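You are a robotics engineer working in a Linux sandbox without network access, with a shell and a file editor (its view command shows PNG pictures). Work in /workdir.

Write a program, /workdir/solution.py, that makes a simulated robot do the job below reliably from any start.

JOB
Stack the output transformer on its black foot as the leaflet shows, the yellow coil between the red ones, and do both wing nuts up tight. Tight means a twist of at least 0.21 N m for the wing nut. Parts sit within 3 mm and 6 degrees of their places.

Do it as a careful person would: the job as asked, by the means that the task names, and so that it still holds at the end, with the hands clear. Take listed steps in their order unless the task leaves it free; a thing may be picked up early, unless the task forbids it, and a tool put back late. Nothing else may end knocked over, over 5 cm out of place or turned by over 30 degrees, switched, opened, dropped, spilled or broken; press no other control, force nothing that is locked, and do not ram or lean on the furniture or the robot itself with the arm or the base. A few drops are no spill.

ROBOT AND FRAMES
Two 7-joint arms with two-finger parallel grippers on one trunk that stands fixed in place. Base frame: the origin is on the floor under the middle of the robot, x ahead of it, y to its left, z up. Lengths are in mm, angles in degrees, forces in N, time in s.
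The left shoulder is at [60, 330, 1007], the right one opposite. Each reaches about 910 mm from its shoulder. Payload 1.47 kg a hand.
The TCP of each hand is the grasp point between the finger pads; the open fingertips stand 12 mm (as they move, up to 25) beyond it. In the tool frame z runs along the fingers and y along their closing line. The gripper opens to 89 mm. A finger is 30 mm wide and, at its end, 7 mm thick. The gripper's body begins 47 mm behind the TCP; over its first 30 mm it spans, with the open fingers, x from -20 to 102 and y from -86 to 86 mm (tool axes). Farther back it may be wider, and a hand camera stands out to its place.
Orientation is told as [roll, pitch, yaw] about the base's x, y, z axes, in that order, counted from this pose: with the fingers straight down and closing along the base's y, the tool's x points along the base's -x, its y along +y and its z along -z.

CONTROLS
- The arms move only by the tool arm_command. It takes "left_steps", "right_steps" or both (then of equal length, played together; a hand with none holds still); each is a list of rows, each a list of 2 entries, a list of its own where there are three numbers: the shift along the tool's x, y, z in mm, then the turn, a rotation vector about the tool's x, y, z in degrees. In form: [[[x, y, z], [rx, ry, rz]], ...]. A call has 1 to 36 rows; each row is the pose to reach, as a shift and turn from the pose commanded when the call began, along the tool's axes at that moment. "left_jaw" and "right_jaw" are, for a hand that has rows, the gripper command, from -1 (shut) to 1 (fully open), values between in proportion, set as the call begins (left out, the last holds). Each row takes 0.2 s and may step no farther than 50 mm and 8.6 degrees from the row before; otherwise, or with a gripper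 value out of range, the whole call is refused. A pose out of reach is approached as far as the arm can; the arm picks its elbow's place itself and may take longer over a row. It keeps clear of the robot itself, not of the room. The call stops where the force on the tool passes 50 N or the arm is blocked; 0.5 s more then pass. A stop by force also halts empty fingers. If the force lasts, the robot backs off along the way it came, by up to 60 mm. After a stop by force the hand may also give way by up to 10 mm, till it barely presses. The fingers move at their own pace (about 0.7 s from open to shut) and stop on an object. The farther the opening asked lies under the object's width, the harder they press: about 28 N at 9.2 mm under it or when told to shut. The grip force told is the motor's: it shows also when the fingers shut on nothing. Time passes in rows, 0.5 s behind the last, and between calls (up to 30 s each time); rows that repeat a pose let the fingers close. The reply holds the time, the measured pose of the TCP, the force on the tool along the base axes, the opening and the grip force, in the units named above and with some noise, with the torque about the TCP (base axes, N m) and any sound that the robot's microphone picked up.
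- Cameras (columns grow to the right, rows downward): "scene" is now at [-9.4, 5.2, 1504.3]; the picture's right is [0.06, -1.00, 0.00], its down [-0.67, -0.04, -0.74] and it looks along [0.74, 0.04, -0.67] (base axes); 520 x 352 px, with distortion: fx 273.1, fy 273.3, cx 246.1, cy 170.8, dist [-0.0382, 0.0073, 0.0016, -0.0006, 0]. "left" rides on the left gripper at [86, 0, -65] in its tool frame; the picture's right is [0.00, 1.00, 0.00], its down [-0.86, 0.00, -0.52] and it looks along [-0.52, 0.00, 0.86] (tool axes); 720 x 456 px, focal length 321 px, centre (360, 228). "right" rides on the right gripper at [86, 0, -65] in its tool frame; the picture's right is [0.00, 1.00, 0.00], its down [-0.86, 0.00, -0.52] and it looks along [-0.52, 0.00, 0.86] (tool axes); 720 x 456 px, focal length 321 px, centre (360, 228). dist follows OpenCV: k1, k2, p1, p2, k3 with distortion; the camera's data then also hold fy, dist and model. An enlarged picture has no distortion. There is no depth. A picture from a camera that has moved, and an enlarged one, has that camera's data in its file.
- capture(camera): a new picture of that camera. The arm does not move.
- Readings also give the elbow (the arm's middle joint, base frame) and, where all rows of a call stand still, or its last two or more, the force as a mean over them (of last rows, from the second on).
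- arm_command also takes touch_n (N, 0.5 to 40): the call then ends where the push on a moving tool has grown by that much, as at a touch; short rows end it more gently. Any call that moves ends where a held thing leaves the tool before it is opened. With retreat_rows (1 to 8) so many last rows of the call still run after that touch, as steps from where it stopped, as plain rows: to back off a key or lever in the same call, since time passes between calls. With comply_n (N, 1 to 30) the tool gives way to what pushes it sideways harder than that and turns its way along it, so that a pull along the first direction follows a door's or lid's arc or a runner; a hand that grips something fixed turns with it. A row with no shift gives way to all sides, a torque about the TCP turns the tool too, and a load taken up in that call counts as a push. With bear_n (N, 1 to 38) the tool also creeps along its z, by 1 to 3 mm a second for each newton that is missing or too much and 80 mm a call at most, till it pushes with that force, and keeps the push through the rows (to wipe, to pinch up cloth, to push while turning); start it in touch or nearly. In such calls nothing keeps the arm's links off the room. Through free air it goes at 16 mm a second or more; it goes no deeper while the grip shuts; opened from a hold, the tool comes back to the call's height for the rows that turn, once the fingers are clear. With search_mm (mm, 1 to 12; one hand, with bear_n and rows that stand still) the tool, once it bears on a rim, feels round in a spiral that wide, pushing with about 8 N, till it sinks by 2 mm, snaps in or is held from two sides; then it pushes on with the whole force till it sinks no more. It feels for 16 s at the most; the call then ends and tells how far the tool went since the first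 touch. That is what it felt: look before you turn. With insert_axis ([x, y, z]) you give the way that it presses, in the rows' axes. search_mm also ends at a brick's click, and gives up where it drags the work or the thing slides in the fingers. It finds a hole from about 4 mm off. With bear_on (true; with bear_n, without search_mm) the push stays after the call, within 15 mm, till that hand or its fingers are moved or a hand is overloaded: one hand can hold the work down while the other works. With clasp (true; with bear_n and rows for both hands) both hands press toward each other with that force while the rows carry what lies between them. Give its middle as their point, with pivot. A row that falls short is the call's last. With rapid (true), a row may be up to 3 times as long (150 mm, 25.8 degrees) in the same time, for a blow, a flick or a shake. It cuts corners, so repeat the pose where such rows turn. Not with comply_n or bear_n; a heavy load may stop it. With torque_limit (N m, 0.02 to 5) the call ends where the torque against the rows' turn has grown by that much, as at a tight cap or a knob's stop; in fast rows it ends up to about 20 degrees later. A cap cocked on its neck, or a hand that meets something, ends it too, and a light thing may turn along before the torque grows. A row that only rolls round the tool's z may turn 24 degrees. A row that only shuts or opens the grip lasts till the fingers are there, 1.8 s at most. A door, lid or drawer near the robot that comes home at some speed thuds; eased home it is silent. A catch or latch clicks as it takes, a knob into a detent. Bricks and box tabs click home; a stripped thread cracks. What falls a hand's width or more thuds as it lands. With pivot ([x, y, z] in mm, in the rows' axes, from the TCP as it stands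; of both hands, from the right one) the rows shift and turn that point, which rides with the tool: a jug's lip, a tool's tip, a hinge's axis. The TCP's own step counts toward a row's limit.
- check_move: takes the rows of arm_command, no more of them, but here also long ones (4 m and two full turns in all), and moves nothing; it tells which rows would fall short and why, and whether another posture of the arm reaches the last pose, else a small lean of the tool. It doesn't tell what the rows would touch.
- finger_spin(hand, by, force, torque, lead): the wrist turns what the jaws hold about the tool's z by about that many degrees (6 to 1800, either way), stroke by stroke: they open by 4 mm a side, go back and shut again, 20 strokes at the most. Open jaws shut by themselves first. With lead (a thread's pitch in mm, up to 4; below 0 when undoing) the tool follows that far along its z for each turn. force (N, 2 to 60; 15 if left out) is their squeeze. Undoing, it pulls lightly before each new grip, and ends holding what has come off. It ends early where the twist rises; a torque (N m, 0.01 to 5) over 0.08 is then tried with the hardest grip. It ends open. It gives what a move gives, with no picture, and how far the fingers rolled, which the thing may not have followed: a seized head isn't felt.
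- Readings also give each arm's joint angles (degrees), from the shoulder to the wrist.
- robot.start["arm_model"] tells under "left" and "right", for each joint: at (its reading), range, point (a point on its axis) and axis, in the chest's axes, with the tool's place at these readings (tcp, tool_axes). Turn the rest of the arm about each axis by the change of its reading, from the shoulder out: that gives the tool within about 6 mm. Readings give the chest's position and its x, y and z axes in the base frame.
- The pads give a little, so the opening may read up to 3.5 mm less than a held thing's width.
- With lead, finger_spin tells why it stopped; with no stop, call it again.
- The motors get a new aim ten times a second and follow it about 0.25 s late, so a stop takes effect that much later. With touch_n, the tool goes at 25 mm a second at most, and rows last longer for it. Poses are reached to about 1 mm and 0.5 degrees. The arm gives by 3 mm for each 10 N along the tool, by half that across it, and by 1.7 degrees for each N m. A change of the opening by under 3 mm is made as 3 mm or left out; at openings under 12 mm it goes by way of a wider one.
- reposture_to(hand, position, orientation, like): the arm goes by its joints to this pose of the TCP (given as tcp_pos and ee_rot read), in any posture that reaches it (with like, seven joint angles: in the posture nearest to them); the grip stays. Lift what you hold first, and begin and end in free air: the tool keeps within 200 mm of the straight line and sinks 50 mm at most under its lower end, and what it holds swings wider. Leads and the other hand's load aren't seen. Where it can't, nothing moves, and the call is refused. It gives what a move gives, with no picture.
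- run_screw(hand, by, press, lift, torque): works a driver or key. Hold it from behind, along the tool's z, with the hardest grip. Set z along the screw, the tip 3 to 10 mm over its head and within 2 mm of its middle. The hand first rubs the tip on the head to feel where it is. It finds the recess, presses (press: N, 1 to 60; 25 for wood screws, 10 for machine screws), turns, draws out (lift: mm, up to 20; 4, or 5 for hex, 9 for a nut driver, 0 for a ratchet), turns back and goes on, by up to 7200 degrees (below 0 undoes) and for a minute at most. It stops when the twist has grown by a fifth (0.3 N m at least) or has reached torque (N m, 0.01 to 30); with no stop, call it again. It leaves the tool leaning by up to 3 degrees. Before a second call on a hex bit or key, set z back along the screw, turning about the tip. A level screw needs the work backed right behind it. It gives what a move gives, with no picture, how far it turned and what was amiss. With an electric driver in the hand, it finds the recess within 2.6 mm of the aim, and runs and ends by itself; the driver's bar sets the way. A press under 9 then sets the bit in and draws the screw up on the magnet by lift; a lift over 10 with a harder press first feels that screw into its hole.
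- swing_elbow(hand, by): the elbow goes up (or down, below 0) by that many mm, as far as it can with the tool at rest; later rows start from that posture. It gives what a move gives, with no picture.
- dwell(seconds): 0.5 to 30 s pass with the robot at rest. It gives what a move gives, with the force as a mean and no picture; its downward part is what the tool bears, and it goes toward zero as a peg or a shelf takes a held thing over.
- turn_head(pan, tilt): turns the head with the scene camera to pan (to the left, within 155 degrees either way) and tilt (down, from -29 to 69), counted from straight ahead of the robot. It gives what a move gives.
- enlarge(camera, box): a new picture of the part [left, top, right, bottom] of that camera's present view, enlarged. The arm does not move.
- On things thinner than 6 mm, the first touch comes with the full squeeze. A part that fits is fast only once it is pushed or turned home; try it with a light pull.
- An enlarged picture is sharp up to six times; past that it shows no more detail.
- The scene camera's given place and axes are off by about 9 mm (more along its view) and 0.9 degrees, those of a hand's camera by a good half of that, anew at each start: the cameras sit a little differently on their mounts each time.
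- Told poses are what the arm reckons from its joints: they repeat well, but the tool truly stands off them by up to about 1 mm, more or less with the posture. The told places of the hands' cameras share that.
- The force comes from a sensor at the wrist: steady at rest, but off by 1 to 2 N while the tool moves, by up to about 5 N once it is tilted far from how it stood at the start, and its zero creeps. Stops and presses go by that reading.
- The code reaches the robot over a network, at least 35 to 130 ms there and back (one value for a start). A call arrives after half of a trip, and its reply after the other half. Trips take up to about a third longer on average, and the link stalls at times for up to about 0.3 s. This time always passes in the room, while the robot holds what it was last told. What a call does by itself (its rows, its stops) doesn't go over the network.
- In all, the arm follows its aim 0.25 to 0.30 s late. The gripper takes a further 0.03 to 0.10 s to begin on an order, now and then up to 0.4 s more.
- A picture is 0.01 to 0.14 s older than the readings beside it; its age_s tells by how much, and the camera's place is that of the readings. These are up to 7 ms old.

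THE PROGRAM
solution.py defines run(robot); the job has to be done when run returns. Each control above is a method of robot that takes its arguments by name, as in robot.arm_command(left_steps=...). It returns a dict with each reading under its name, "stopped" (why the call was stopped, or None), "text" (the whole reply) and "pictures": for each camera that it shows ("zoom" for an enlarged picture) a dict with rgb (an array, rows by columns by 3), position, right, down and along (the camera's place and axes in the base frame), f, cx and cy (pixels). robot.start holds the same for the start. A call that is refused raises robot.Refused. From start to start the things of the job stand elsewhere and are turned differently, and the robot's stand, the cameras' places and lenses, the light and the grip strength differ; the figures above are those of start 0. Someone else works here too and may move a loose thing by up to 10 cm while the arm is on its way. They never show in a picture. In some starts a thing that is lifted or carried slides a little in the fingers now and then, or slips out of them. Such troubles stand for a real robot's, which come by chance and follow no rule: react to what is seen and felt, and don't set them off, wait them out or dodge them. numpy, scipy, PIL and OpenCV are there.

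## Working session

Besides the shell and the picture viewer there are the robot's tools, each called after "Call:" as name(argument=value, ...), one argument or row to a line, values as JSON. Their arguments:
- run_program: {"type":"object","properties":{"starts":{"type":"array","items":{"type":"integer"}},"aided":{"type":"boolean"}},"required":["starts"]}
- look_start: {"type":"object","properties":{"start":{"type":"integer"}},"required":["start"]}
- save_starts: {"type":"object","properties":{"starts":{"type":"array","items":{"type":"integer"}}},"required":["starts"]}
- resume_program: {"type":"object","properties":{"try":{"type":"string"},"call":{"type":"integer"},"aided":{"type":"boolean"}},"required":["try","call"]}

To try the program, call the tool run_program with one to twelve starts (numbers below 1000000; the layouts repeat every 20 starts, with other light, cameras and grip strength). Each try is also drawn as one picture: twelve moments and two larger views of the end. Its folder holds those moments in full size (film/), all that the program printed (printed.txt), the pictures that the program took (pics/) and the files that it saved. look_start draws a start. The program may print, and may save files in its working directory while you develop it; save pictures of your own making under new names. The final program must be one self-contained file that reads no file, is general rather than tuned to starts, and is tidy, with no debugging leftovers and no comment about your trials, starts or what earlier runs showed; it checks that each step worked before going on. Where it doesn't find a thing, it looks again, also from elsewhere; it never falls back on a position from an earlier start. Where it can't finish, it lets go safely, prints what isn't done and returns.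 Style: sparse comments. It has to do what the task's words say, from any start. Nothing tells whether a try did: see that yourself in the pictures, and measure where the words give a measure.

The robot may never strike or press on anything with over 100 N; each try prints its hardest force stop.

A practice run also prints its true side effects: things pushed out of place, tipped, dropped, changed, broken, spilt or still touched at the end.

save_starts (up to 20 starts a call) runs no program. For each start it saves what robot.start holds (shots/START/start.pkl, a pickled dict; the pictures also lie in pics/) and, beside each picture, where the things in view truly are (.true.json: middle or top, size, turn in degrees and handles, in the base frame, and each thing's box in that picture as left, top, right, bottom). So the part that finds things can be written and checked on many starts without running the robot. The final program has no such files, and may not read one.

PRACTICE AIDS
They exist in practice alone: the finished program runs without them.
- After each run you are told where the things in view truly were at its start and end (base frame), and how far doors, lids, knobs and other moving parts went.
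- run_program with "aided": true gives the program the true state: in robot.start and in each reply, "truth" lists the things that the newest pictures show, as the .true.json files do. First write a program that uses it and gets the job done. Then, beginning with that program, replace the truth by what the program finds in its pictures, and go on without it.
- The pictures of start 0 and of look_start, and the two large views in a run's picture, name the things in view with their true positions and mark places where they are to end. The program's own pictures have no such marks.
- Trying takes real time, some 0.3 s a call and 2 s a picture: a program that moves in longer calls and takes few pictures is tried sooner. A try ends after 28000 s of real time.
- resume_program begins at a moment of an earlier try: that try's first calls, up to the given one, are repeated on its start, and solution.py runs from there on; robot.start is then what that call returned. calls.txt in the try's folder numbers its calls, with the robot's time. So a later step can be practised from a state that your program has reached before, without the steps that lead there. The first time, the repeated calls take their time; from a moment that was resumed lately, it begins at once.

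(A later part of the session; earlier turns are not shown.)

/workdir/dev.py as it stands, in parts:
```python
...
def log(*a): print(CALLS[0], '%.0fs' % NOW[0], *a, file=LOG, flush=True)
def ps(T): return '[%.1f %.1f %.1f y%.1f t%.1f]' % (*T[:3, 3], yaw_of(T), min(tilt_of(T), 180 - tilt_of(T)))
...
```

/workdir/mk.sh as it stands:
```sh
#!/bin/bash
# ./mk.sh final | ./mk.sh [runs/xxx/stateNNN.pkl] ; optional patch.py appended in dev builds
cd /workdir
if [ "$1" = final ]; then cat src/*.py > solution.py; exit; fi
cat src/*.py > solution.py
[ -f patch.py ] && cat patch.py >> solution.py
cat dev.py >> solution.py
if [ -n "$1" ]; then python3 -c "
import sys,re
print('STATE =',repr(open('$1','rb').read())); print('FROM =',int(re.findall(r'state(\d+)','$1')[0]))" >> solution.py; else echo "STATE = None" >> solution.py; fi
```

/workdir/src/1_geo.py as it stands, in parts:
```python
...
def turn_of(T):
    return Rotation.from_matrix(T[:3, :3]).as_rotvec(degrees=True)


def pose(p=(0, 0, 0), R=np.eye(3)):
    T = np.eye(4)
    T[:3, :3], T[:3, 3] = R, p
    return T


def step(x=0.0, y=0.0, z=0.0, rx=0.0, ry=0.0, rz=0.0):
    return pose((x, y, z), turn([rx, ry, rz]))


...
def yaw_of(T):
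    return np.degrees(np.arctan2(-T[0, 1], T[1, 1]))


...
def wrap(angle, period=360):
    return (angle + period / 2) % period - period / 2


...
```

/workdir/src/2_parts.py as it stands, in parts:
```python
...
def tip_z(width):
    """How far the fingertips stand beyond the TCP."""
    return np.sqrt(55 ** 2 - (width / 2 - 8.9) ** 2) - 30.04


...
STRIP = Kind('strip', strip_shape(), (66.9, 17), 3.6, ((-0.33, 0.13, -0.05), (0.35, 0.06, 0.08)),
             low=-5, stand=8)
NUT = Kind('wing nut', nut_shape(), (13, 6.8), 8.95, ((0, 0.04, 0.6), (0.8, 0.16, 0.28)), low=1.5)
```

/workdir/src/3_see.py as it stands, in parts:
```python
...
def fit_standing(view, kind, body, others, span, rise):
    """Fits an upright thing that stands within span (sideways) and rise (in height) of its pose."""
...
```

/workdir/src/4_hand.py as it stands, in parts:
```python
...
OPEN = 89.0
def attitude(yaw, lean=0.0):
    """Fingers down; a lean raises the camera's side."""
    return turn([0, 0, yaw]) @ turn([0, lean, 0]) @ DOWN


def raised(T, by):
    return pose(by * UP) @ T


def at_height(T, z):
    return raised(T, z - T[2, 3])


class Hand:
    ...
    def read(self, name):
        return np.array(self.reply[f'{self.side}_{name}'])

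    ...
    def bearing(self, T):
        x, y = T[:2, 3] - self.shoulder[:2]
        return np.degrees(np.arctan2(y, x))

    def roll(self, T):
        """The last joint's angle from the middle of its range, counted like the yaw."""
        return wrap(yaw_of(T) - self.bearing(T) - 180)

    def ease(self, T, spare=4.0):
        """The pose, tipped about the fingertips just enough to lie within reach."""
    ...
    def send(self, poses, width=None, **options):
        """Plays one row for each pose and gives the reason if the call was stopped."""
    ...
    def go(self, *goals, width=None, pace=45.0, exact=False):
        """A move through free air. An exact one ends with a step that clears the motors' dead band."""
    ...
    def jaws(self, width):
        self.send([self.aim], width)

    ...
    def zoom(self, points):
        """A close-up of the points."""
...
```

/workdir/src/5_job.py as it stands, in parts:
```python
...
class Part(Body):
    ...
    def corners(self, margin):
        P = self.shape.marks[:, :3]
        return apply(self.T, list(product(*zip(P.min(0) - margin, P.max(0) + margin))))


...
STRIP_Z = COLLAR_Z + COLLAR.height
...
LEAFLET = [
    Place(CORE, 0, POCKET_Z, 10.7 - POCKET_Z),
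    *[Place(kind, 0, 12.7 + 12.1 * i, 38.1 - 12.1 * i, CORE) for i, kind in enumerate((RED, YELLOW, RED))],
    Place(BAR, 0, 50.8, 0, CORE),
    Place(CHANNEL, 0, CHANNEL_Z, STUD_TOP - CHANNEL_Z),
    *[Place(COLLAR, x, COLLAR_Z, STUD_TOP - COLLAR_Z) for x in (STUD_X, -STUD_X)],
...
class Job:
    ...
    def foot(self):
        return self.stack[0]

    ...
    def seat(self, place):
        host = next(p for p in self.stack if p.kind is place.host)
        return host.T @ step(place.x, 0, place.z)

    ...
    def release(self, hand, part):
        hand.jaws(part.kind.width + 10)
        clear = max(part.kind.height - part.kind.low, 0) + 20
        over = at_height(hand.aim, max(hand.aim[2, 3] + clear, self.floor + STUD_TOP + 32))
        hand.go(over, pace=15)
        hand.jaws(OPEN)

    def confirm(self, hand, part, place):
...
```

```bash
cd /workdir; grep -v ' > ' runs/015_start1/log.txt | cut -c1-230
```

```text
158 0s start aim [695.6 3.9 877.6 y-151.5 t3.9] err [0. 0. 0.] [ 0. -0. -0.] spare 13.4 13.4 [22.8 56.8 11.1 47.3 -9.7 72.6  2.7]
161 314s rel aim [695.6 3.9 905.1 y-151.5 t3.9] err [-0.2  -0.4  -0.15] [-0. -0.  0.] spare 8.0 8.4 [23.2 56.9 11.1 42.7 -9.5 77.1  2.3]
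162 314s      fit wing nut [696.5 4.1 851.4 y-149.9 t0.0] 0.90 z162
162 314s      fit foot [696.4 -49.6 757.2 y90.0 t0.0] 0.00 z162
162 314s   seat off [ -0.22  -0.08   0.19   0.    -0.05 120.13]
162 314s bias [ 0.84  0.49 -0.09]
163 315s go aim [695.1 3.7 917.1 y-152.3 t3.8] err [-0.78 -0.7  -0.34] [0.06 0.11 0.09] spare 5.2 6.0 [23.6 57.4 10.9 39.7 -9.3 79.7  2.8]
164 316s go aim [695.3 3.8 907.2 y-152.3 t3.3] err [-0.55 -0.59  0.35] [0.37 0.16 0.1 ] spare 5.0 5.9 [23.5 58.1 10.9 39.9 -9.2 79.2  2.7]
165 317s roll aim [695.3 3.8 907.2 y-62.3 t3.3] err [ 0.45 -1.09  0.45] [ 0.24 -0.02  0.28] spare 5.0 5.6 [ 19.6  59.5  22.1  39.  -19.2  80.4 -84.6]
166 319s jaw aim [695.3 3.8 907.2 y-62.3 t3.3] err [ 0.25 -0.19 -0.15] [ 0.24 -0.02  0.18] spare 5.0 5.5 [ 19.8  59.6  22.1  38.8 -19.1  80.5 -84.4]
167 321s roll aim [695.3 3.8 907.2 y117.7 t3.3] err [ 0.45 -0.09 -0.35] [0.33 0.02 0.08] spare 5.0 5.4 [28.8 58.2 -3.2 39.4  3.1 79.1 88.8]
168 322s jaw aim [695.3 3.8 907.2 y117.7 t3.3] err [ 0.05 -0.49 -0.45] [0.33 0.02 0.28] spare 5.0 5.9 [28.8 57.9 -3.1 39.8  3.  78.9 88.7]
169 324s roll aim [695.3 3.8 907.2 y-62.3 t3.3] err [-0.45 -0.69 -0.75] [0.23 0.2  0.18] spare 5.0 5.6 [ 20.3  59.5  20.3  38.9 -17.6  80.4 -84.8]
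170 325s jaw aim [695.3 3.8 907.2 y-62.3 t3.3] err [-0.35 -0.69  0.05] [ 0.23  0.2  -0.02] spare 5.0 5.4 [ 20.3  59.4  20.3  39.  -17.5  80.4 -84.7]
171 327s roll aim [695.3 3.8 907.2 y-152.3 t3.3] err [ 0.45 -0.69 -0.05] [0.15 0.15 0.09] spare 5.0 4.7 [24.8 58.9  7.8 38.2 -6.6 80.   1.8]
172 327s jaw aim [695.3 3.8 907.2 y-152.3 t3.3] err [ 0.45 -0.59  0.05] [0.15 0.15 0.29] spare 5.0 4.6 [24.8 58.9  7.8 38.2 -6.6 80.   1.7]
173 329s go aim [694.8 3.5 917.1 y-152.3 t4.6] err [ 0.1  -0.45 -1.11] [0.04 0.13 0.19] spare 9.2 9.2 [24.4 55.5  8.  43.3 -6.6 77.1  2. ]
174 330s go aim [695.0 3.6 907.1 y-152.3 t4.1] err [ 0.33 -0.44 -0.13] [0.36 0.18 0.21] spare 9.0 9.0 [24.3 56.2  8.  43.4 -6.5 76.6  1.9]
175 332s roll aim [695.0 3.6 907.1 y-62.3 t4.1] err [-0.27 -0.84 -1.03] [0.18 0.09 0.18] spare 9.0 9.9 [ 19.4  57.1  20.5  43.5 -17.5  77.4 -84.3]
176 333s jaw aim [695.0 3.6 907.1 y-62.3 t4.1] err [-0.57 -0.34 -0.23] [0.13 0.18 0.08] spare 9.0 9.3 [ 19.5  57.3  20.5  43.1 -17.5  77.7 -84.3]
177 335s roll aim [695.0 3.6 907.1 y117.7 t4.1] err [-0.17 -0.44  0.17] [ 0.23 -0.   -0.02] spare 9.0 9.8 [28.3 55.8 -1.7 43.7  1.7 76.4 89.4]
178 336s jaw aim [695.0 3.6 907.1 y117.7 t4.1] err [-0.27 -0.24  0.07] [0.09 0.04 0.08] spare 9.0 9.4 [28.4 55.9 -1.8 43.5  1.7 76.5 89.4]
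179 338s roll aim [695.0 3.6 907.1 y-62.3 t4.1] err [-0.27 -0.74 -1.03] [0.31 0.27 0.18] spare 9.0 9.4 [ 18.3  57.7  23.3  43.1 -19.7  77.9 -83.7]
180 339s jaw aim [695.0 3.6 907.1 y-62.3 t4.1] err [ 0.13 -0.64 -0.13] [ 0.31  0.27 -0.12] spare 9.0 8.8 [ 18.4  57.7  23.2  42.9 -19.6  78.  -83.5]
181 341s roll aim [695.0 3.6 907.1 y-152.3 t4.1] err [-0.47 -0.14  0.37] [0.31 0.04 0.  ] spare 9.0 9.9 [23.6 56.   9.8 43.9 -8.1 76.5  2.8]
182 341s jaw aim [695.0 3.6 907.1 y-152.3 t4.1] err [-0.37 -0.54 -0.13] [0.18 0.09 0.29] spare 9.0 9.7 [23.6 56.   9.9 44.  -8.2 76.4  2.5]
183 342s go aim [694.4 3.3 917.1 y-152.3 t5.9] err [ 0.34 -0.52  0.83] [0.04 0.13 0.29] spare 15.5 14.8 [23.1 52.9 10.  48.1 -8.3 73.8  2.7]
184 343s go aim [694.6 3.4 907.1 y-152.3 t5.4] err [ 0.07 -0.41 -0.29] [0.22 0.23 0.21] spare 15.3 15.1 [23.  53.7 10.  48.4 -8.2 73.2  2.7]
185 345s roll aim [694.6 3.4 907.1 y-62.3 t5.4] err [-0.13 -0.41  0.41] [0.22 0.   0.28] spare 15.3 16.0 [ 17.2  54.7  23.2  48.8 -19.5  74.  -83.2]
186 345s jaw aim [694.6 3.4 907.1 y-62.3 t5.4] err [-0.03 -0.71  0.11] [ 0.27  0.14 -0.02] spare 15.3 15.7 [ 17.2  54.7  23.1  48.7 -19.4  74.  -82.9]
187 348s roll aim [694.6 3.4 907.1 y117.7 t5.4] err [-0.53  0.59  0.51] [0.09 0.04 0.08] spare 15.3 15.4 [30.2 53.1 -5.4 48.9  4.7 72.7 88.2]
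188 348s jaw aim [694.6 3.4 907.1 y117.7 t5.4] err [ 0.07 -0.61 -0.09] [ 0.13  0.18 -0.02] spare 15.3 15.1 [30.1 53.2 -5.3 48.8  4.7 72.8 88.2]
189 351s roll aim [694.6 3.4 907.1 y-62.3 t5.4] err [-0.13 -0.31  0.01] [0.22 0.   0.28] spare 15.3 16.0 [ 16.3  55.2  25.4  48.6 -21.6  74.3 -82.5]
190 351s jaw aim [694.6 3.4 907.1 y-62.3 t5.4] err [ 0.07 -0.61  0.31] [ 0.14 -0.04 -0.02] spare 15.3 15.9 [ 16.4  55.1  25.3  48.6 -21.5  74.3 -82.2]
191 353s roll aim [694.6 3.4 907.1 y-152.3 t5.4] err [ 0.27 -0.31  0.41] [ 0.18  0.09 -0.  ] spare 15.3 15.2 [22.5 53.5 11.2 48.8 -9.2 73.   3.4]
192 354s jaw aim [694.6 3.4 907.1 y-152.3 t5.4] err [ 0.27 -0.31  0.01] [0.18 0.09 0.1 ] spare 15.3 15.3 [22.5 53.6 11.2 48.7 -9.3 73.   3.3]
```

```bash
cd /workdir; cat > patch.py <<'EOF'

def work(self):
    hand = self.hands[1]; hand.aim = hand.tool
    place = LEAFLET[9]
    nut = Part(NUT, step(*self.seat(place)[:3, 3], rz=-150))
    def rep(tag, T=None):
        T = hand.aim if T is None else T
        d = hand.tool[:3, 3] - T[:3, 3]
        log(tag, 'aim', ps(T), 'err', d, turn_of(hand.tool @ inv(T)), 'F', hand.read('contact_force'), 'T', hand.read('ft_torque'), hand.width)
    self.release(hand, nut); hand.aim = hand.tool
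    self.confirm(hand, nut, place)
    bottom = self.foot.T[2, 3] + STRIP_Z + STRIP.height
    def tool(roll, up=0, spare=7):
        T = at_height(self.seat(place), bottom + 3.5 + tip_z(NUT.width) + up)
        T = pose(T[:3, 3], attitude(hand.bearing(T) + 180))
        return hand.ease(T, spare) @ step(rz=-roll)
    r0 = wrap(hand.roll(nut.T) - 20, 180) + 20
    hand.go(tool(r0, 25), width=40)
    hand.go(tool(r0, 2), pace=10)
    for k in range(16):
        hand.jaws(0); rep('shut')
        n = int((r0 + 90) / 22.5 - 1e-6) + 1
        a = hand.aim
        rows = [a @ step(z=(1.0 if k < 2 else 0) + (r0 + 90) * (i + 1) / n / 360, rz=(r0 + 90) * (i + 1) / n) for i in range(n)]
        if k < 9:
            why = hand.send(rows, torque_limit=0.1); rep('turn')
        else:
            for i in range(18):
                why = hand.send([hand.aim @ step(rz=10)] * 3)
                log('tq', yaw_of(hand.tool), hand.read('ft_torque'), hand.read('contact_force'), hand.width, hand.reply['text'].count('sound'))
                if abs(hand.read('ft_torque')[2]) > 1.0: return
        hand.jaws(40); rep('open')
        if k in (1, 4, 8):
            hand.go(raised(hand.aim, 25)); hand.jaws(OPEN)
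            nut.T = step(*nut.T[:2, 3], self.seat(place)[2, 3] - k / 2, rz=yaw_of(hand.aim))
            fit_standing(hand.zoom(nut.corners(8)), NUT, nut, self.stack, 2, 3)
            hand.go(tool(90, 25), width=40); hand.go(tool(90, max(2 - k / 2, 0)))
        else:
            hand.send([tool(r, max(2 - k / 2, 0)) for r in np.linspace(-90, 90, 9)[1:]])
        rep('back')
        r0 = 90
Job.work = work
EOF
./mk.sh runs/013_start1/state158.pkl
```

```text
(no output)
```

Call:
resume_program(
  try="runs/013_start1",
  call=168,
)

```text
start 1: the program ran to its end; ended at 565 s after 180 calls; force stops 0; side effects: ot nut0 is still touched; picture: runs/016_start1/film.png
truly, at the start (base frame, mm): three-legged iron core middle [756.0, 170.0, 782.0], turned -90.0 degrees; red coil middle [706.0, 305.0, 763.0], turned -90.0 degrees; yellow coil middle [788.0, 305.0, 763.0], turned -90.0 degrees; red coil middle [624.0, 305.0, 763.0], turned -90.0 degrees; iron bar middle [656.0, 170.0, 771.0], turned -90.0 degrees; steel clamp channel middle [711.0, -260.0, 768.0], turned -90.0 degrees; terminal strip middle [781.0, -260.0, 770.0], turned -90.0 degrees; white collar middle [641.0, -230.0, 764.0], turned -90.0 degrees; white collar middle [641.0, -290.0, 764.0], turned -90.0 degrees; wing nut middle [691.0, -410.0, 766.0], turned -20.0 degrees; wing nut middle [771.0, -410.0, 766.0], turned 10.0 degrees; teal t-shirt middle [684.0, 491.0, 789.0], its own corners (two of the hem, then the upper outer ends) [[692.0, 398.0, 748.0], [665.0, 502.0, 747.0], [813.0, 411.0, 757.0], [624.0, 422.0, 746.0]], the middle of its top edge [716.0, 602.0, 750.0], 12% lying open
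truly, at the end (base frame, mm): three-legged iron core middle [697.0, -51.0, 790.0], turned -92.0 degrees; red coil middle [696.0, -51.0, 784.0], turned -92.0 degrees; yellow coil middle [697.0, -51.0, 796.0], turned -92.0 degrees; red coil middle [699.0, -51.0, 808.0], turned -92.0 degrees; steel clamp channel middle [701.0, -51.0, 828.0], turned -91.0 degrees; terminal strip middle [703.0, -49.0, 854.0], turned -91.0 degrees; wing nut middle [705.0, 4.0, 857.0], turned 82.0 degrees; wing nut middle [771.0, -410.0, 766.0], turned 10.0 degrees; transformer foot middle [700.0, -50.0, 812.0], turned -92.0 degrees; transformer board middle [686.0, -50.0, 758.0], turned -90.0 degrees; teal t-shirt middle [684.0, 491.0, 789.0], its own corners (two of the hem, then the upper outer ends) [[692.0, 398.0, 748.0], [665.0, 502.0, 747.0], [813.0, 411.0, 757.0], [624.0, 422.0, 746.0]], the middle of its top edge [716.0, 602.0, 750.0], 12% lying open; leaflet middle [1071.0, -125.0, 878.0], turned -102.0 degrees
, 90, 9)[1:]])
    ~~~~~~~~~^^^^^^^^^^^^^^^^^^^^^^^^^^^^^^^^^^^^^^^^^^^^^^^^^^^^^^^^^^^^^^^^^^^
  File "solution.py", line 651, in send
    self.reply = self.robot.arm_command(**call)
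                 ~~~~~~~~~~~~~~~~~~~~~~^^^^^^^^
  File "solution.py", line 1146, in f
    r = getattr(s.r, n)(**k); CALLS[0] += 1; NOW[0] = r.get('time_s', NOW[0])
           ~~~~~~~~~~~~^^
Refused: row 1 steps farther than a row can; nothing moved
```

```bash
cd /workdir; grep -v ' > ' runs/016_start1/log.txt | grep -v ' open ' | cut -c1-170
```

```text
162 314s      fit wing nut [696.5 4.1 851.4 y-149.9 t0.0] 0.90 z162
162 314s      fit foot [696.4 -49.6 757.2 y90.0 t0.0] 0.00 z162
162 314s   seat off [ -0.22  -0.08   0.19   0.    -0.05 120.13]
165 317s shut aim [695.6 3.9 874.7 y-149.9 t2.5] err [-0.33 -0.13  0.64] [-0.03  0.06  0.15] F [-0.3 -0.6  0. ] T [-0.02 -0.09  0.  ] 13.7
166 320s turn aim [695.6 3.9 873.4 y117.7 t2.5] err [-0.17  0.45  1.49] [ 0.1   0.02 -0.12] F [1.2 0.7 2.6] T [-0.01 -0.07  0.04] 14.0
168 323s back aim [695.6 3.9 874.7 y-62.3 t2.5] err [-0.43  0.27  0.24] [-0.04  0.28  0.38] F [-0.4 -0.2 -0.1] T [ 0.03 -0.07  0.01] 39.6
169 324s shut aim [695.6 3.9 874.7 y-62.3 t2.5] err [-0.03  0.17  0.54] [-0.04  0.28  0.28] F [ 0.7  1.4 -0.1] T [-0.01 -0.07  0.01] 13.7
170 327s turn aim [695.6 3.9 873.2 y117.7 t2.5] err [ 0.02 -0.16  1.04] [ 0.15  0.15 -0.22] F [0.3 1.  2.4] T [ 0.03 -0.07 -0.02] 13.7
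174 330s      fit wing nut [696.3 4.0 850.2 y119.0 t0.0] 0.89 z174
176 336s back aim [695.6 3.9 874.2 y-62.3 t2.5] err [ 0.57 -0.33  1.14] [0.38 0.14 0.08] F [0.1 0.1 0.8] T [-0.02 -0.01  0.  ] 40.4
177 338s shut aim [695.6 3.9 874.2 y-62.3 t2.5] err [-0.03 -0.23 -0.16] [0.11 0.23 0.18] F [1.  1.2 0.4] T [ 0.01 -0.09  0.02] 13.7
178 340s turn aim [695.6 3.9 873.7 y117.7 t2.5] err [-0.15  0.16 -0.66] [ 0.28  0.32 -0.02] F [2.1 1.5 0.1] T [-0.08  0.07  0.04] 13.7
180 343s back aim [695.6 3.9 873.7 y-62.3 t2.4] err [-0.14 -0.53 -0.16] [-0.02  0.25  0.38] F [-0.1  0.1 -0.1] T [-0.03 -0.03  0.  ] 39.6
181 344s shut aim [695.6 3.9 873.7 y-62.3 t2.4] err [-0.04 -0.43  0.04] [-0.02  0.25  0.28] F [0.7 0.8 0.1] T [ 0.   -0.04  0.01] 13.7
182 347s turn aim [695.6 3.9 873.2 y117.7 t2.4] err [-0.46  0.36  0.14] [0.11 0.43 0.08] F [-2.   1.9  0.1] T [-0.03  0.02 -0.01] 13.7
184 350s back aim [695.6 3.9 873.2 y-62.3 t2.4] err [ 0.16  0.16 -0.86] [0.12 0.19 0.38] F [-0.4 -0.1  0.2] T [ 0.01 -0.06  0.  ] 39.6
185 352s shut aim [695.6 3.9 873.2 y-62.3 t2.4] err [-0.04 -0.24  0.64] [0.12 0.19 0.28] F [-1.  -0.8  0.4] T [ 0.01 -0.01  0.01] 13.7
186 354s turn aim [695.6 3.9 872.7 y117.7 t2.4] err [-0.16  0.15  0.34] [ 0.04  0.15 -0.02] F [0.4 0.5 0. ] T [-0.02 -0.06  0.  ] 13.7
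190 359s      fit wing nut [696.4 3.7 849.1 y125.7 t0.0] 0.81 z190
192 366s back aim [695.6 3.9 872.7 y-62.3 t2.4] err [ 0.95 -0.04  2.34] [0.04 0.13 0.08] F [-0.3 -0.4 -0.1] T [ 0.05 -0.04  0.01] 39.6
193 367s shut aim [695.6 3.9 872.7 y-62.3 t2.4] err [ 0.35 -0.44  2.04] [-0.05  0.31  0.08] F [-2.6 -1.4  0.1] T [-0.02  0.01  0.  ] 13.7
194 370s turn aim [695.6 3.9 872.2 y117.7 t2.4] err [ 0.23 -0.25  2.23] [ 0.04  0.13 -0.02] F [1.6 1.  0.1] T [-0.14  0.   -0.01] 13.3
196 374s back aim [695.6 3.9 872.7 y-62.3 t2.4] err [-0.15  0.16 -0.46] [0.31 0.27 0.48] F [-0.9 -0.1 -0.3] T [ 0.02 -0.13 -0.01] 40.0
197 375s shut aim [695.6 3.9 872.7 y-62.3 t2.4] err [ 0.25 -0.54  0.04] [ 0.4   0.32 -0.02] F [1.1 0.9 0.1] T [ 0.03 -0.05  0.01] 13.3
198 378s turn aim [695.6 3.9 872.2 y117.7 t2.4] err [-0.47  0.55  0.13] [-0.    0.22  0.08] F [ 0.9  2.6 -0.2] T [ 0.03 -0.06  0.03] 13.3
200 381s back aim [695.6 3.9 872.7 y-62.3 t2.4] err [0.15 0.36 0.04] [0.09 0.26 0.18] F [-0.9  0.2 -0.2] T [ 0.   -0.14  0.  ] 40.0
201 382s shut aim [695.6 3.9 872.7 y-62.3 t2.4] err [-0.05  0.06  0.24] [0.09 0.26 0.08] F [ 1.   0.8 -0.1] T [0.02 0.01 0.01] 13.3
202 385s turn aim [695.6 3.9 872.2 y117.7 t2.4] err [-0.27  0.25  0.33] [-0.04  0.08 -0.22] F [2.6 0.9 0.4] T [-0.13  0.05  0.02] 13.3
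204 388s back aim [695.6 3.9 872.7 y-62.3 t2.4] err [ 0.15 -0.54 -0.06] [0.04 0.13 0.38] F [0.  0.1 0.4] T [-0.02  0.01  0.  ] 40.0
205 390s shut aim [695.6 3.9 872.7 y-62.3 t2.4] err [ 0.05 -0.64  0.24] [-0.    0.22  0.18] F [0.9 0.4 0.2] T [0.03 0.01 0.  ] 13.3
206 393s turn aim [695.6 3.9 872.2 y117.7 t2.4] err [-0.47  0.45  0.33] [-0.09  0.17  0.18] F [-1.7  1.8 -0.1] T [-0.09 -0.03  0.04] 13.3
210 396s      fit wing nut [696.6 3.6 847.9 y136.1 t0.0] 0.91 z210
212 403s back aim [695.6 3.9 872.7 y-62.3 t2.4] err [ 0.05 -0.54  0.34] [ 0.36  0.18 -0.02] F [-0.8  0.   0. ] T [ 0.01 -0.12  0.  ] 40.4
213 405s shut aim [695.6 3.9 872.7 y-62.3 t2.4] err [ 0.05 -0.54  0.34] [0.31 0.27 0.08] F [0.7 0.3 0.4] T [ 0.08 -0.04  0.01] 13.3
214 406s tq -72.11920781797649 [ 0.01 -0.02  0.  ] [1.1 0.6 0.2] 13.3 0
215 407s tq -82.33666646877604 [ 0.01 -0.01  0.02] [0.7 0.4 0.5] 13.3 0
216 409s tq -92.04312173335117 [-0.05  0.01  0.02] [ 2.2  1.4 -0.1] 13.3 0
217 410s tq -102.05044740647753 [-0.02 -0.04 -0.02] [-0.2 -0.1  0.2] 13.3 0
218 411s tq -111.93979202608494 [ 0.05 -0.04  0.03] [-3.7 -1.5  1. ] 13.3 0
219 412s tq -122.0345518658145 [-0.04 -0.09 -0.02] [-0.8  0.5  0.3] 12.7 0
220 413s tq -132.02931686958988 [ 0.04 -0.1   0.02] [-4.9 -1.8  1.1] 12.7 0
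221 415s tq -142.21151644781466 [-0.01 -0.07  0.03] [-4.3 -1.8  0.9] 12.7 0
222 416s tq -151.99598681667837 [-0.1  -0.03  0.02] [-3.2 -0.9  0.5] 12.7 0
223 417s tq -161.7832494668511 [-0.01 -0.03  0.  ] [-0.9 -0.1  0.6] 12.7 0
224 418s tq -171.9654481341855 [-0.08 -0.02 -0.01] [0.6 0.9 0.1] 12.7 0
225 419s tq 178.14397887243084 [-0.17 -0.02  0.01] [1.4 1.3 0.1] 12.7 0
226 421s tq 168.04712689523882 [-0.07  0.    0.03] [ 1.6  1.  -0.3] 12.7 0
227 422s tq 157.74748070890666 [-0.16 -0.04  0.  ] [-2.9 -0.6  0.5] 12.7 0
228 423s tq 147.83456676488515 [-0.1  -0.05 -0.03] [0.4 0.7 0. ] 12.7 0
229 424s tq 137.93457308648613 [-0.11 -0.08  0.04] [1.6 1.8 0. ] 13.3 0
230 425s tq 127.81396819405384 [-0.18 -0.01  0.  ] [1.9 1.5 0.3] 13.3 0
231 427s tq 117.90000000000005 [-0.16 -0.05  0.03] [ 2.2  1.7 -0.2] 13.3 0
233 430s back aim [695.6 3.9 872.7 y-62.3 t2.4] err [ 0.05  0.26 -0.66] [0.26 0.36 0.38] F [-0.1  0.2 -0.5] T [-0.02 -0.02  0.  ] 40.0
234 431s shut aim [695.6 3.9 872.7 y-62.3 t2.4] err [-0.05  0.06  0.54] [0.26 0.36 0.38] F [-1.4 -0.3  0.5] T [ 0.11 -0.02  0.03] 13.3
235 432s tq -72.01920781797652 [ 0.05 -0.09  0.02] [-0.7  0.   0.5] 13.3 0
236 434s tq -82.13457308648611 [ 0.11 -0.01 -0.01] [0.6 0.2 0.1] 13.3 0
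237 435s tq -92.24539309585353 [ 0.05 -0.04 -0.04] [0.7 0.4 0.2] 13.3 0
238 436s tq -102.1534167984607 [0.04 0.   0.02] [1.1 0.2 0.2] 13.3 0
239 438s tq -112.23979202608494 [ 0.04 -0.01  0.01] [ 0.2  0.2 -0.2] 12.7 0
240 439s tq -122.13839415793935 [ 0.01 -0.1   0.02] [-0.8  0.1  0.2] 12.7 0
241 440s tq -132.12198702786637 [ 0.01 -0.13  0.02] [-1.3 -1.   0.1] 12.7 0
242 441s tq -142.21256281072314 [ 0.06 -0.07 -0.02] [-0.7 -0.8  0.2] 12.7 0
243 442s tq -151.99162483529753 [ 0.07 -0.04  0.02] [-0.3 -0.1  0.1] 12.7 0
244 444s tq -162.27993359517018 [ 0.03 -0.06  0.  ] [-0.8 -0.3  0.1] 12.7 0
245 445s tq -172.26230881705368 [-0.17 -0.09 -0.02] [0.7 0.7 0.3] 12.7 0
246 446s tq 177.83979202608492 [-0.04 -0.08 -0.02] [-0.8 -0.2  0. ] 12.7 0
247 447s tq 168.14974412030062 [-0.13 -0.03 -0.01] [0.8 0.7 0.7] 12.7 0
248 448s tq 157.84975442841937 [-0.17 -0.02  0.03] [1.7 1.1 0.4] 13.3 0
249 450s tq 148.0453930958535 [-0.16  0.07  0.  ] [ 2.2  1.6 -0.1] 13.3 0
250 451s tq 137.8307318984593 [-0.11  0.    0.02] [1.8 1.5 0.4] 13.3 0
251 452s tq 127.91047618286221 [-0.15 -0.06 -0.02] [1.3 1.  0.1] 13.3 0
252 453s tq 117.79231679065244 [ 0.07 -0.03  0.02] [ 1.4 -0.3  0.4] 13.3 0
254 457s back aim [695.6 3.9 872.7 y-62.3 t2.4] err [-0.05  0.56 -0.76] [0.27 0.13 0.18] F [-0.8  0.  -0.4] T [ 0.   -0.12 -0.01] 40.0
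255 458s shut aim [695.6 3.9 872.7 y-62.3 t2.4] err [-0.05 -0.24 -0.06] [0.22 0.22 0.18] F [-0.8 -0.9  0.2] T [0.   0.03 0.  ] 13.3
256 459s tq -72.21920781797651 [ 0.11 -0.01 -0.02] [-0.1 -0.7  0.4] 13.3 0
257 460s tq -82.33300014108517 [-0.02  0.02  0.01] [2.  1.3 0.2] 13.3 0
258 461s tq -92.04888420070043 [ 0.15 -0.04  0.02] [-0.2 -0.4  0.4] 13.3 0
259 463s tq -101.94154100212457 [-0.03 -0.01  0.  ] [1.6 0.4 0.1] 12.7 0
260 464s tq -112.34154100212456 [ 0.01 -0.08 -0.02] [-0.5  0.   0.2] 12.7 0
261 465s tq -122.13839170168187 [ 0.15 -0.05  0.02] [ 0.1 -0.2  0.1] 12.7 0
262 466s tq -132.1305350875283 [ 0.02 -0.07 -0.03] [-0.7 -0.3  0.1] 12.7 0
263 467s tq -142.21151644781466 [ 0.02 -0.05  0.01] [ 0.  -0.4  0. ] 12.7 0
264 469s tq -151.99563805684284 [-0.04 -0.12 -0.02] [-0.3  0.1  0.4] 12.7 0
265 470s tq -162.27993359517018 [-0.03 -0.06  0.01] [0.3 0.4 0.1] 12.7 0
266 471s tq -172.07207859035037 [-0.06 -0.12  0.  ] [-1.3 -0.3  0. ] 12.7 0
267 472s tq 177.74537712326116 [-0.1  -0.05  0.  ] [1.2 0.9 0. ] 12.7 0
268 473s tq 167.94189202183915 [-0.1  -0.11  0.  ] [-0.4  0.3  0.3] 12.7 0
269 475s tq 158.15027547786096 [-0.18 -0.08 -0.02] [0.9 0.9 0.3] 12.7 0
270 476s tq 148.03456676488514 [-0.13 -0.13 -0.03] [0.4 0.6 0.6] 13.3 0
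271 477s tq 138.13300014108518 [-0.09 -0.05  0.03] [1.9 1.5 0.3] 13.3 0
272 478s tq 127.81920781797649 [-0.1  -0.1  -0.02] [0.8 0.8 0.1] 13.3 0
273 479s tq 117.89598358714898 [-0.11 -0.02 -0.01] [1.2 1.2 0.7] 13.3 0
275 483s back aim [695.6 3.9 872.7 y-62.3 t2.4] err [ 0.75 -0.14 -0.16] [0.04 0.13 0.18] F [-0.3  0.1  0.2] T [-0.02 -0.04  0.  ] 40.0
276 484s shut aim [695.6 3.9 872.7 y-62.3 t2.4] err [ 0.25 -0.54 -0.66] [-0.05  0.31  0.28] F [-1.3 -0.4  0.2] T [-0.06 -0.01  0.04] 13.3
277 485s tq -72.01833393436505 [-0.11 -0.04  0.01] [ 1.2 -2.1 -0.1] 13.3 0
278 486s tq -82.42653786908355 [ 0.06 -0.07  0.02] [-0.2 -3.2 -0.1] 13.3 0
279 488s tq -92.23351658075092 [-0.1   0.    0.03] [ 1.7 -2.3  0.3] 13.3 0
280 489s tq -101.9392743894694 [-0.06 -0.02  0.02] [-0.2 -3.8 -0.1] 13.3 0
281 490s tq -111.93351086262744 [-0.06  0.02  0.01] [ 0.8 -3.1  0.1] 13.3 0
282 491s tq -121.82652586462282 [-0.02 -0.01  0.01] [-2.  -3.  -0.1] 12.7 0
283 492s tq -132.31396002520373 [-0.06 -0.07  0.03] [-2.6 -3.4  0. ] 12.7 0
284 494s tq -142.10366437458643 [-0.02  0.    0.02] [-2.8 -3.6  0. ] 12.7 0
285 495s tq -152.0963356254136 [-0.1  -0.06  0.03] [-3.5 -2.9 -0.1] 12.7 0
286 496s tq -161.8816776811608 [-0.03 -0.07  0.02] [-3.3 -2.6  0.3] 12.7 0
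287 497s tq -172.2720785903504 [-0.09 -0.11  0.03] [-3.3 -3.4  0. ] 12.7 0
288 499s tq 178.13839415793936 [-0.08 -0.17 -0.03] [-3.4 -1.3  0. ] 12.7 0
289 501s tq 167.94154100212458 [-0.06 -0.1  -0.02] [-2.7 -0.6 -0.8] 12.7 0
290 502s tq 157.84713400381125 [-0.09 -0.09  0.  ] [-0.2  0.4 -2.5] 12.7 0
291 504s tq 148.13317172872343 [-0.11 -0.11 -0.02] [ 0.   1.1 -1.9] 12.7 0
292 505s tq 138.12566719451885 [-0.13 -0.05  0.03] [ 0.9  2.2 -1.7] 12.7 0
293 506s tq 127.81204918945646 [-0.09 -0.05  0.01] [ 0.7  1.4 -1.5] 13.3 0
294 507s tq 118.09580876033128 [-0.1   0.01  0.04] [ 1.1  1.9 -1.1] 13.3 0
296 512s back aim [695.6 3.9 872.7 y-62.3 t2.4] err [ 0.45 -0.04 -0.26] [0.36 0.18 0.38] F [-0.7 -0.3  0.2] T [ 0.04 -0.1   0.  ] 40.0
297 513s shut aim [695.6 3.9 872.7 y-62.3 t2.4] err [ 0.15 -0.04 -0.36] [0.31 0.27 0.38] F [-0.3 -0.4  0.4] T [0.01 0.04 0.02] 13.3
298 514s tq -72.01536632480132 [-0.02 -0.01  0.03] [1.4 0.4 0.2] 13.3 0
299 515s tq -81.83300014108518 [-0.13  0.03  0.05] [2.1 1.4 0.4] 13.3 0
300 517s tq -91.94539309585353 [-0.04  0.03  0.05] [2.  1.2 0.1] 13.3 0
301 518s tq -102.05655795602254 [-0.05 -0.02  0.07] [1.4 0.4 0.4] 12.7 0
302 519s tq -112.04537712326116 [0.06 0.   0.03] [ 0.4 -0.2  0.6] 12.7 0
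303 520s tq -122.04415038760246 [-0.04 -0.06  0.07] [0.8 0.5 0.6] 12.7 0
304 521s tq -132.12198702786637 [ 0.04 -0.05  0.08] [-0.8 -0.7  0.3] 12.7 0
305 523s tq -141.9125628107232 [ 0.11 -0.12  0.13] [ 0.2 -0.6  0.3] 12.7 0
306 524s tq -151.99546369659043 [-0.14 -0.07  0.12] [1.1 0.9 0.5] 12.7 0
307 525s tq -162.07993359517016 [-0.05 -0.07  0.12] [0.1 0.2 0.3] 12.7 0
308 526s tq -171.9670179530976 [ 0.03 -0.09  0.08] [-1.4 -0.9  0.3] 12.7 0
309 528s tq 178.23647517283638 [-0.04 -0.06  0.09] [ 0.1  0.2 -0.3] 12.7 0
310 529s tq 168.05027026957228 [-0.06 -0.1   0.19] [ 0.6  0.3 -2.8] 13.3 0
311 531s tq 158.24085063371544 [-0.05 -0.14  0.18] [-0.2 -0.4 -3.2] 13.3 0
312 532s tq 148.23841048098376 [-0.08 -0.08  0.19] [ 0.1 -0.1 -3.5] 13.3 0
313 533s tq 138.33213027178823 [-0.13 -0.1   0.19] [-0.2  0.3 -3.1] 13.3 0
314 534s tq 128.21204918945645 [-0.03  0.01  0.23] [ 2.5  0.8 -4.1] 13.3 0
315 535s tq 118.30419123966871 [-0.06 -0.14  0.24] [-0.2 -0.2 -3.8] 13.3 0
317 540s back aim [695.6 3.9 872.7 y-62.3 t2.4] err [-0.05  0.26  0.04] [0.18 0.09 0.28] F [-0.3 -0.4  0.8] T [ 0.07 -0.04  0.01] 40.0
318 541s shut aim [695.6 3.9 872.7 y-62.3 t2.4] err [ 0.45 -0.04 -0.26] [0.18 0.09 0.48] F [1.3 0.4 0.1] T [ 0.06 -0.08  0.13] 13.3
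319 542s tq -71.71920781797651 [-0.19 -0.21  0.24] [0.1 0.3 0.3] 13.3 0
320 543s tq -81.43213027178821 [-0.14 -0.05  0.24] [1.5 0.7 0.5] 13.3 0
321 544s tq -91.64399877698189 [-0.06 -0.09  0.24] [1.3 0.8 0.2] 13.3 0
322 546s tq -101.64975442841937 [-0.06 -0.07  0.33] [2.  0.6 0.2] 13.3 0
323 547s tq -111.54189202183913 [-0.16 -0.1   0.36] [1.9 1.1 0.2] 13.3 0
324 548s tq -120.44537712326121 [ 0.08 -0.11  0.89] [1.7 0.1 0.1] 14.4 0
325 549s tq -130.8191943910737 [-0.01  0.    0.89] [-2.1 -2.3  0.9] 18.9 0
326 550s tq -140.8034899532096 [0.05 0.09 0.85] [-7.5 -6.5  2.9] 23.7 0
327 552s tq -150.79267122853236 [-0.02  0.07  0.88] [-9.6 -7.2  3.6] 26.8 0
328 553s tq -160.88603882651137 [-0.03  0.22  0.75] [-10.4  -7.9   5.2] 27.6 0
329 554s tq -171.18045298795613 [-0.09  0.33  0.64] [-11.8  -7.9   5.9] 28.9 0
330 555s tq 178.6188497275685 [-0.1   0.27  0.5 ] [-11.7  -4.7   6. ] 29.6 0
331 556s tq 168.23857978307393 [-0.09  0.15  0.07] [-10.5   1.1   6.4] 11.6 0
332 558s tq 158.53073189845935 [0.03 0.12 0.17] [-9.1  3.9  5.2] 11.2 0
333 559s tq 148.3090819283368 [0.18 0.09 0.05] [-8.3  5.7  4.5] 0.0 0
334 560s tq 138.16786972821177 [-0.01  0.07 -0.05] [-7.  -1.6  1.1] 0.0 0
335 562s tq 128.25809814760564 [ 0.11  0.07 -0.02] [-7.3  0.7  0.9] 0.0 0
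336 563s tq 118.64065346067095 [0.15 0.02 0.  ] [-6.5  4.3 -1. ] 0.0 0
337 565s Traceback (most recent call last):
  File "solution.py", line 1195, in run
    try: _run(robot)
         ~~~~^^^^^^^
  File "solution.py", line 1087, in run
    job.work()
    ~~~~~~~~^^
  File "solution.py", line 1128, in work
    hand.send([tool(r, max(2 - k / 2, 0)) for r in np.linspace(-90, 90, 9)[1:]])
    ~~~~~~~~~^^^^^^^^^^^^^^^^^^^^^^^^^^^^^^^^^^^^^^^^^^^^^^^^^^^^^^^^^^^^^^^^^^^
  File "solution.py", line 651, in send
    self.reply = self.robot.arm_command(**call)
                 ~~~~~~~~~~~~~~~~~~~~~~^^^^^^^^
  File "solution.py", line 1146, in f
    r = getattr(s.r, n)(**k); CALLS[0] += 1; NOW[0] = r.get('time_s', NOW[0])
           ~~~~~~~~~~~~^^
Refused: row 1 steps farther than a row can; nothing moved
```

```bash
cd /workdir; grep ' > ' runs/016_start1/log.txt | sed 's/.* w [0-9.]* *//' | sort | uniq -c | sort -rn | head; cat > patch.py <<'EOF'

def work(self):
    hand = self.hands[1]; hand.aim = hand.tool
    for i in range(30):
        why = hand.send([hand.aim @ step(rz=2.5 if i > 5 else 5)] * 3)
        t = hand.read('ft_torque')
        log('tq %.1f' % yaw_of(hand.tool), t, hand.read('contact_force'), hand.width, hand.read('finger_force'))
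        if i == 0: log(hand.reply['text']); log(list(hand.reply))
        if abs(t[2]) > 0.7: break
    hand.jaws(40); hand.go(raised(hand.aim, 25)); hand.jaws(OPEN)
    nut = Part(NUT, step(696.4, 4, 845, rz=yaw_of(hand.aim) + 20))
    fit_standing(hand.zoom(nut.corners(8)), NUT, nut, self.stack, 2, 3)
Job.work = work
EOF
./mk.sh runs/013_start1/state158.pkl
```

```text
    174 
      1 stopped in row 3 (right hand): the held thing left the tool; the commanded pose is now the measured one
```

Call:
resume_program(
  try="runs/016_start1",
  call=328,
)

```text
start 1: the program ran to its end; ended at 567 s after 22 calls; force stops 0; side effects: none; picture: runs/017_start1/film.png
truly, at the start (base frame, mm): three-legged iron core middle [756.0, 170.0, 782.0], turned -90.0 degrees; red coil middle [706.0, 305.0, 763.0], turned -90.0 degrees; yellow coil middle [788.0, 305.0, 763.0], turned -90.0 degrees; red coil middle [624.0, 305.0, 763.0], turned -90.0 degrees; iron bar middle [656.0, 170.0, 771.0], turned -90.0 degrees; steel clamp channel middle [711.0, -260.0, 768.0], turned -90.0 degrees; terminal strip middle [781.0, -260.0, 770.0], turned -90.0 degrees; white collar middle [641.0, -230.0, 764.0], turned -90.0 degrees; white collar middle [641.0, -290.0, 764.0], turned -90.0 degrees; wing nut middle [691.0, -410.0, 766.0], turned -20.0 degrees; wing nut middle [771.0, -410.0, 766.0], turned 10.0 degrees; teal t-shirt middle [684.0, 491.0, 789.0], its own corners (two of the hem, then the upper outer ends) [[692.0, 398.0, 748.0], [665.0, 502.0, 747.0], [813.0, 411.0, 757.0], [624.0, 422.0, 746.0]], the middle of its top edge [716.0, 602.0, 750.0], 12% lying open
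truly, at the end (base frame, mm): three-legged iron core middle [695.0, -51.0, 786.0], turned -90.0 degrees; red coil middle [695.0, -51.0, 780.0], turned -90.0 degrees; yellow coil middle [695.0, -51.0, 792.0], turned -91.0 degrees; red coil middle [695.0, -51.0, 804.0], turned -90.0 degrees; steel clamp channel middle [696.0, -51.0, 825.0], turned -90.0 degrees; terminal strip middle [695.0, -49.0, 850.0], turned -90.0 degrees; white collar middle [696.0, 4.0, 833.0], turned -60.0 degrees; wing nut middle [696.0, 4.0, 853.0], turned 81.0 degrees; transformer foot middle [696.0, -50.0, 808.0], turned -90.0 degrees; transformer board middle [686.0, -50.0, 758.0], turned -90.0 degrees; teal t-shirt middle [684.0, 491.0, 789.0], its own corners (two of the hem, then the upper outer ends) [[692.0, 398.0, 748.0], [665.0, 502.0, 747.0], [813.0, 411.0, 757.0], [624.0, 422.0, 746.0]], the middle of its top edge [716.0, 602.0, 750.0], 12% lying open; leaflet middle [1071.0, -125.0, 878.0], turned -102.0 degrees
```

```bash
cd /workdir; grep -v ' > ' runs/017_start1/log.txt | cut -c1-400
```

```text
159 542s tq -66.5 [ 0.03 -0.07  0.23] [0.8 0.3 0.2] 13.3 27.6
159 542s time_s: 542.1
left_tcp_pos: [564.9, 269.5, 987.4]
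left_ee_rot: [-0.1, 0.1, 143.5]
left_contact_force: [0.3, -0.3, 0.3]
left_mean force: [0.37, -0.17, 0.3]
left_ft_torque: [0.04, 0.03, 0.0]
left_gripper_width: 88.8
left_finger_force: 0.1
left_joint angles: [-17.9, 7.2, 26.1, 105.7, -3.5, 67.7, -27.1]
left_elbow: [147.1, 334.1, 1292.0]
right_tcp_pos: [695.2, 3.5, 872.5]
right_ee_rot: [2.4, 0.2, -66.5]
right_contact_force: [0.8, 0.3, 0.2]
right_mean force: [0.32, -0.18, 0.23]
right_ft_torque: [0.03, -0.07, 0.23]
right_gripper_width: 13.3
right_finger_force: 27.6
right_joint angles: [21.6, 60.9, 16.2, 41.1, -14.5, 77.0, -81.2]
right_elbow: [314.9, -213.0, 1105.1]
right joints allow a turn about the tool's z of: [270.0, -100.0]
chest position: [-0.0, -0.1, 1007.1]
chest axes: [[1.0, 0.0, -0.0001], [0.0, 1.0, 0.0], [0.0001, 0.0, 1.0]]
head pan, tilt: [3.6, 52.7]
159 542s ['stopped', 'text', 'time_s', 'left_tcp_pos', 'left_ee_rot', 'left_contact_force', 'left_mean force', 'left_ft_torque', 'left_gripper_width', 'left_finger_force', 'left_joint angles', 'left_elbow', 'right_tcp_pos', 'right_ee_rot', 'right_contact_force', 'right_mean force', 'right_ft_torque', 'right_gripper_width', 'right_finger_force', 'right_joint angles', 'right_elbow', "right joints al
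160 543s tq -71.6 [-0.15 -0.11  0.24] [1.3 0.5 0.6] 13.3 28.2
161 544s tq -76.5 [-0.1  -0.15  0.23] [0.  0.1 0.2] 13.3 27.4
162 546s tq -81.6 [-0.12 -0.09  0.22] [1.5 0.5 0.2] 13.3 28.0
163 547s tq -86.9 [-0.06 -0.05  0.21] [1.7 1.  0.3] 13.3 27.5
164 548s tq -91.6 [ 0.04 -0.05  0.21] [-0.2 -0.2  0.4] 13.3 28.5
165 549s tq -94.2 [ 0.08 -0.07  0.22] [-0.1 -0.4  0.3] 13.3 27.4
166 550s tq -96.7 [ 0.02 -0.03  0.26] [ 0.2 -0.1  0.6] 13.3 27.3
167 552s tq -99.2 [ 0.04 -0.09  0.25] [ 0.1 -0.1  0.1] 13.3 27.6
168 553s tq -101.7 [-0.13 -0.12  0.25] [2.2 1.  0. ] 13.3 28.0
169 554s tq -104.1 [ 0.07 -0.06  0.25] [ 0.3 -0.5  0.5] 13.3 28.1
170 555s tq -106.7 [ 0.09 -0.02  0.25] [ 0.  -0.7  0.2] 13.3 27.8
171 556s tq -109.3 [ 0.12 -0.06  0.26] [0.8 0.  0.3] 13.3 27.7
172 558s tq -111.6 [ 0.13 -0.06  0.24] [-0.3 -0.5  0.6] 13.3 27.5
173 559s tq -114.3 [-0.08 -0.07  0.24] [1.  0.4 0.4] 13.3 27.7
174 560s tq -116.6 [ 0.03 -0.01  0.24] [4.3 1.5 0.1] 13.3 28.3
175 561s tq -118.4 [ 0.03 -0.01  0.57] [ 0.8 -0.4  1.1] 13.3 28.2
176 562s tq -120.7 [ 0.22 -0.12  0.9 ] [3.2 0.  0.1] 14.4 28.6
180 567s      fit wing nut [697.1 4.6 845.6 y-99.4 t0.0] 0.82 z180
```

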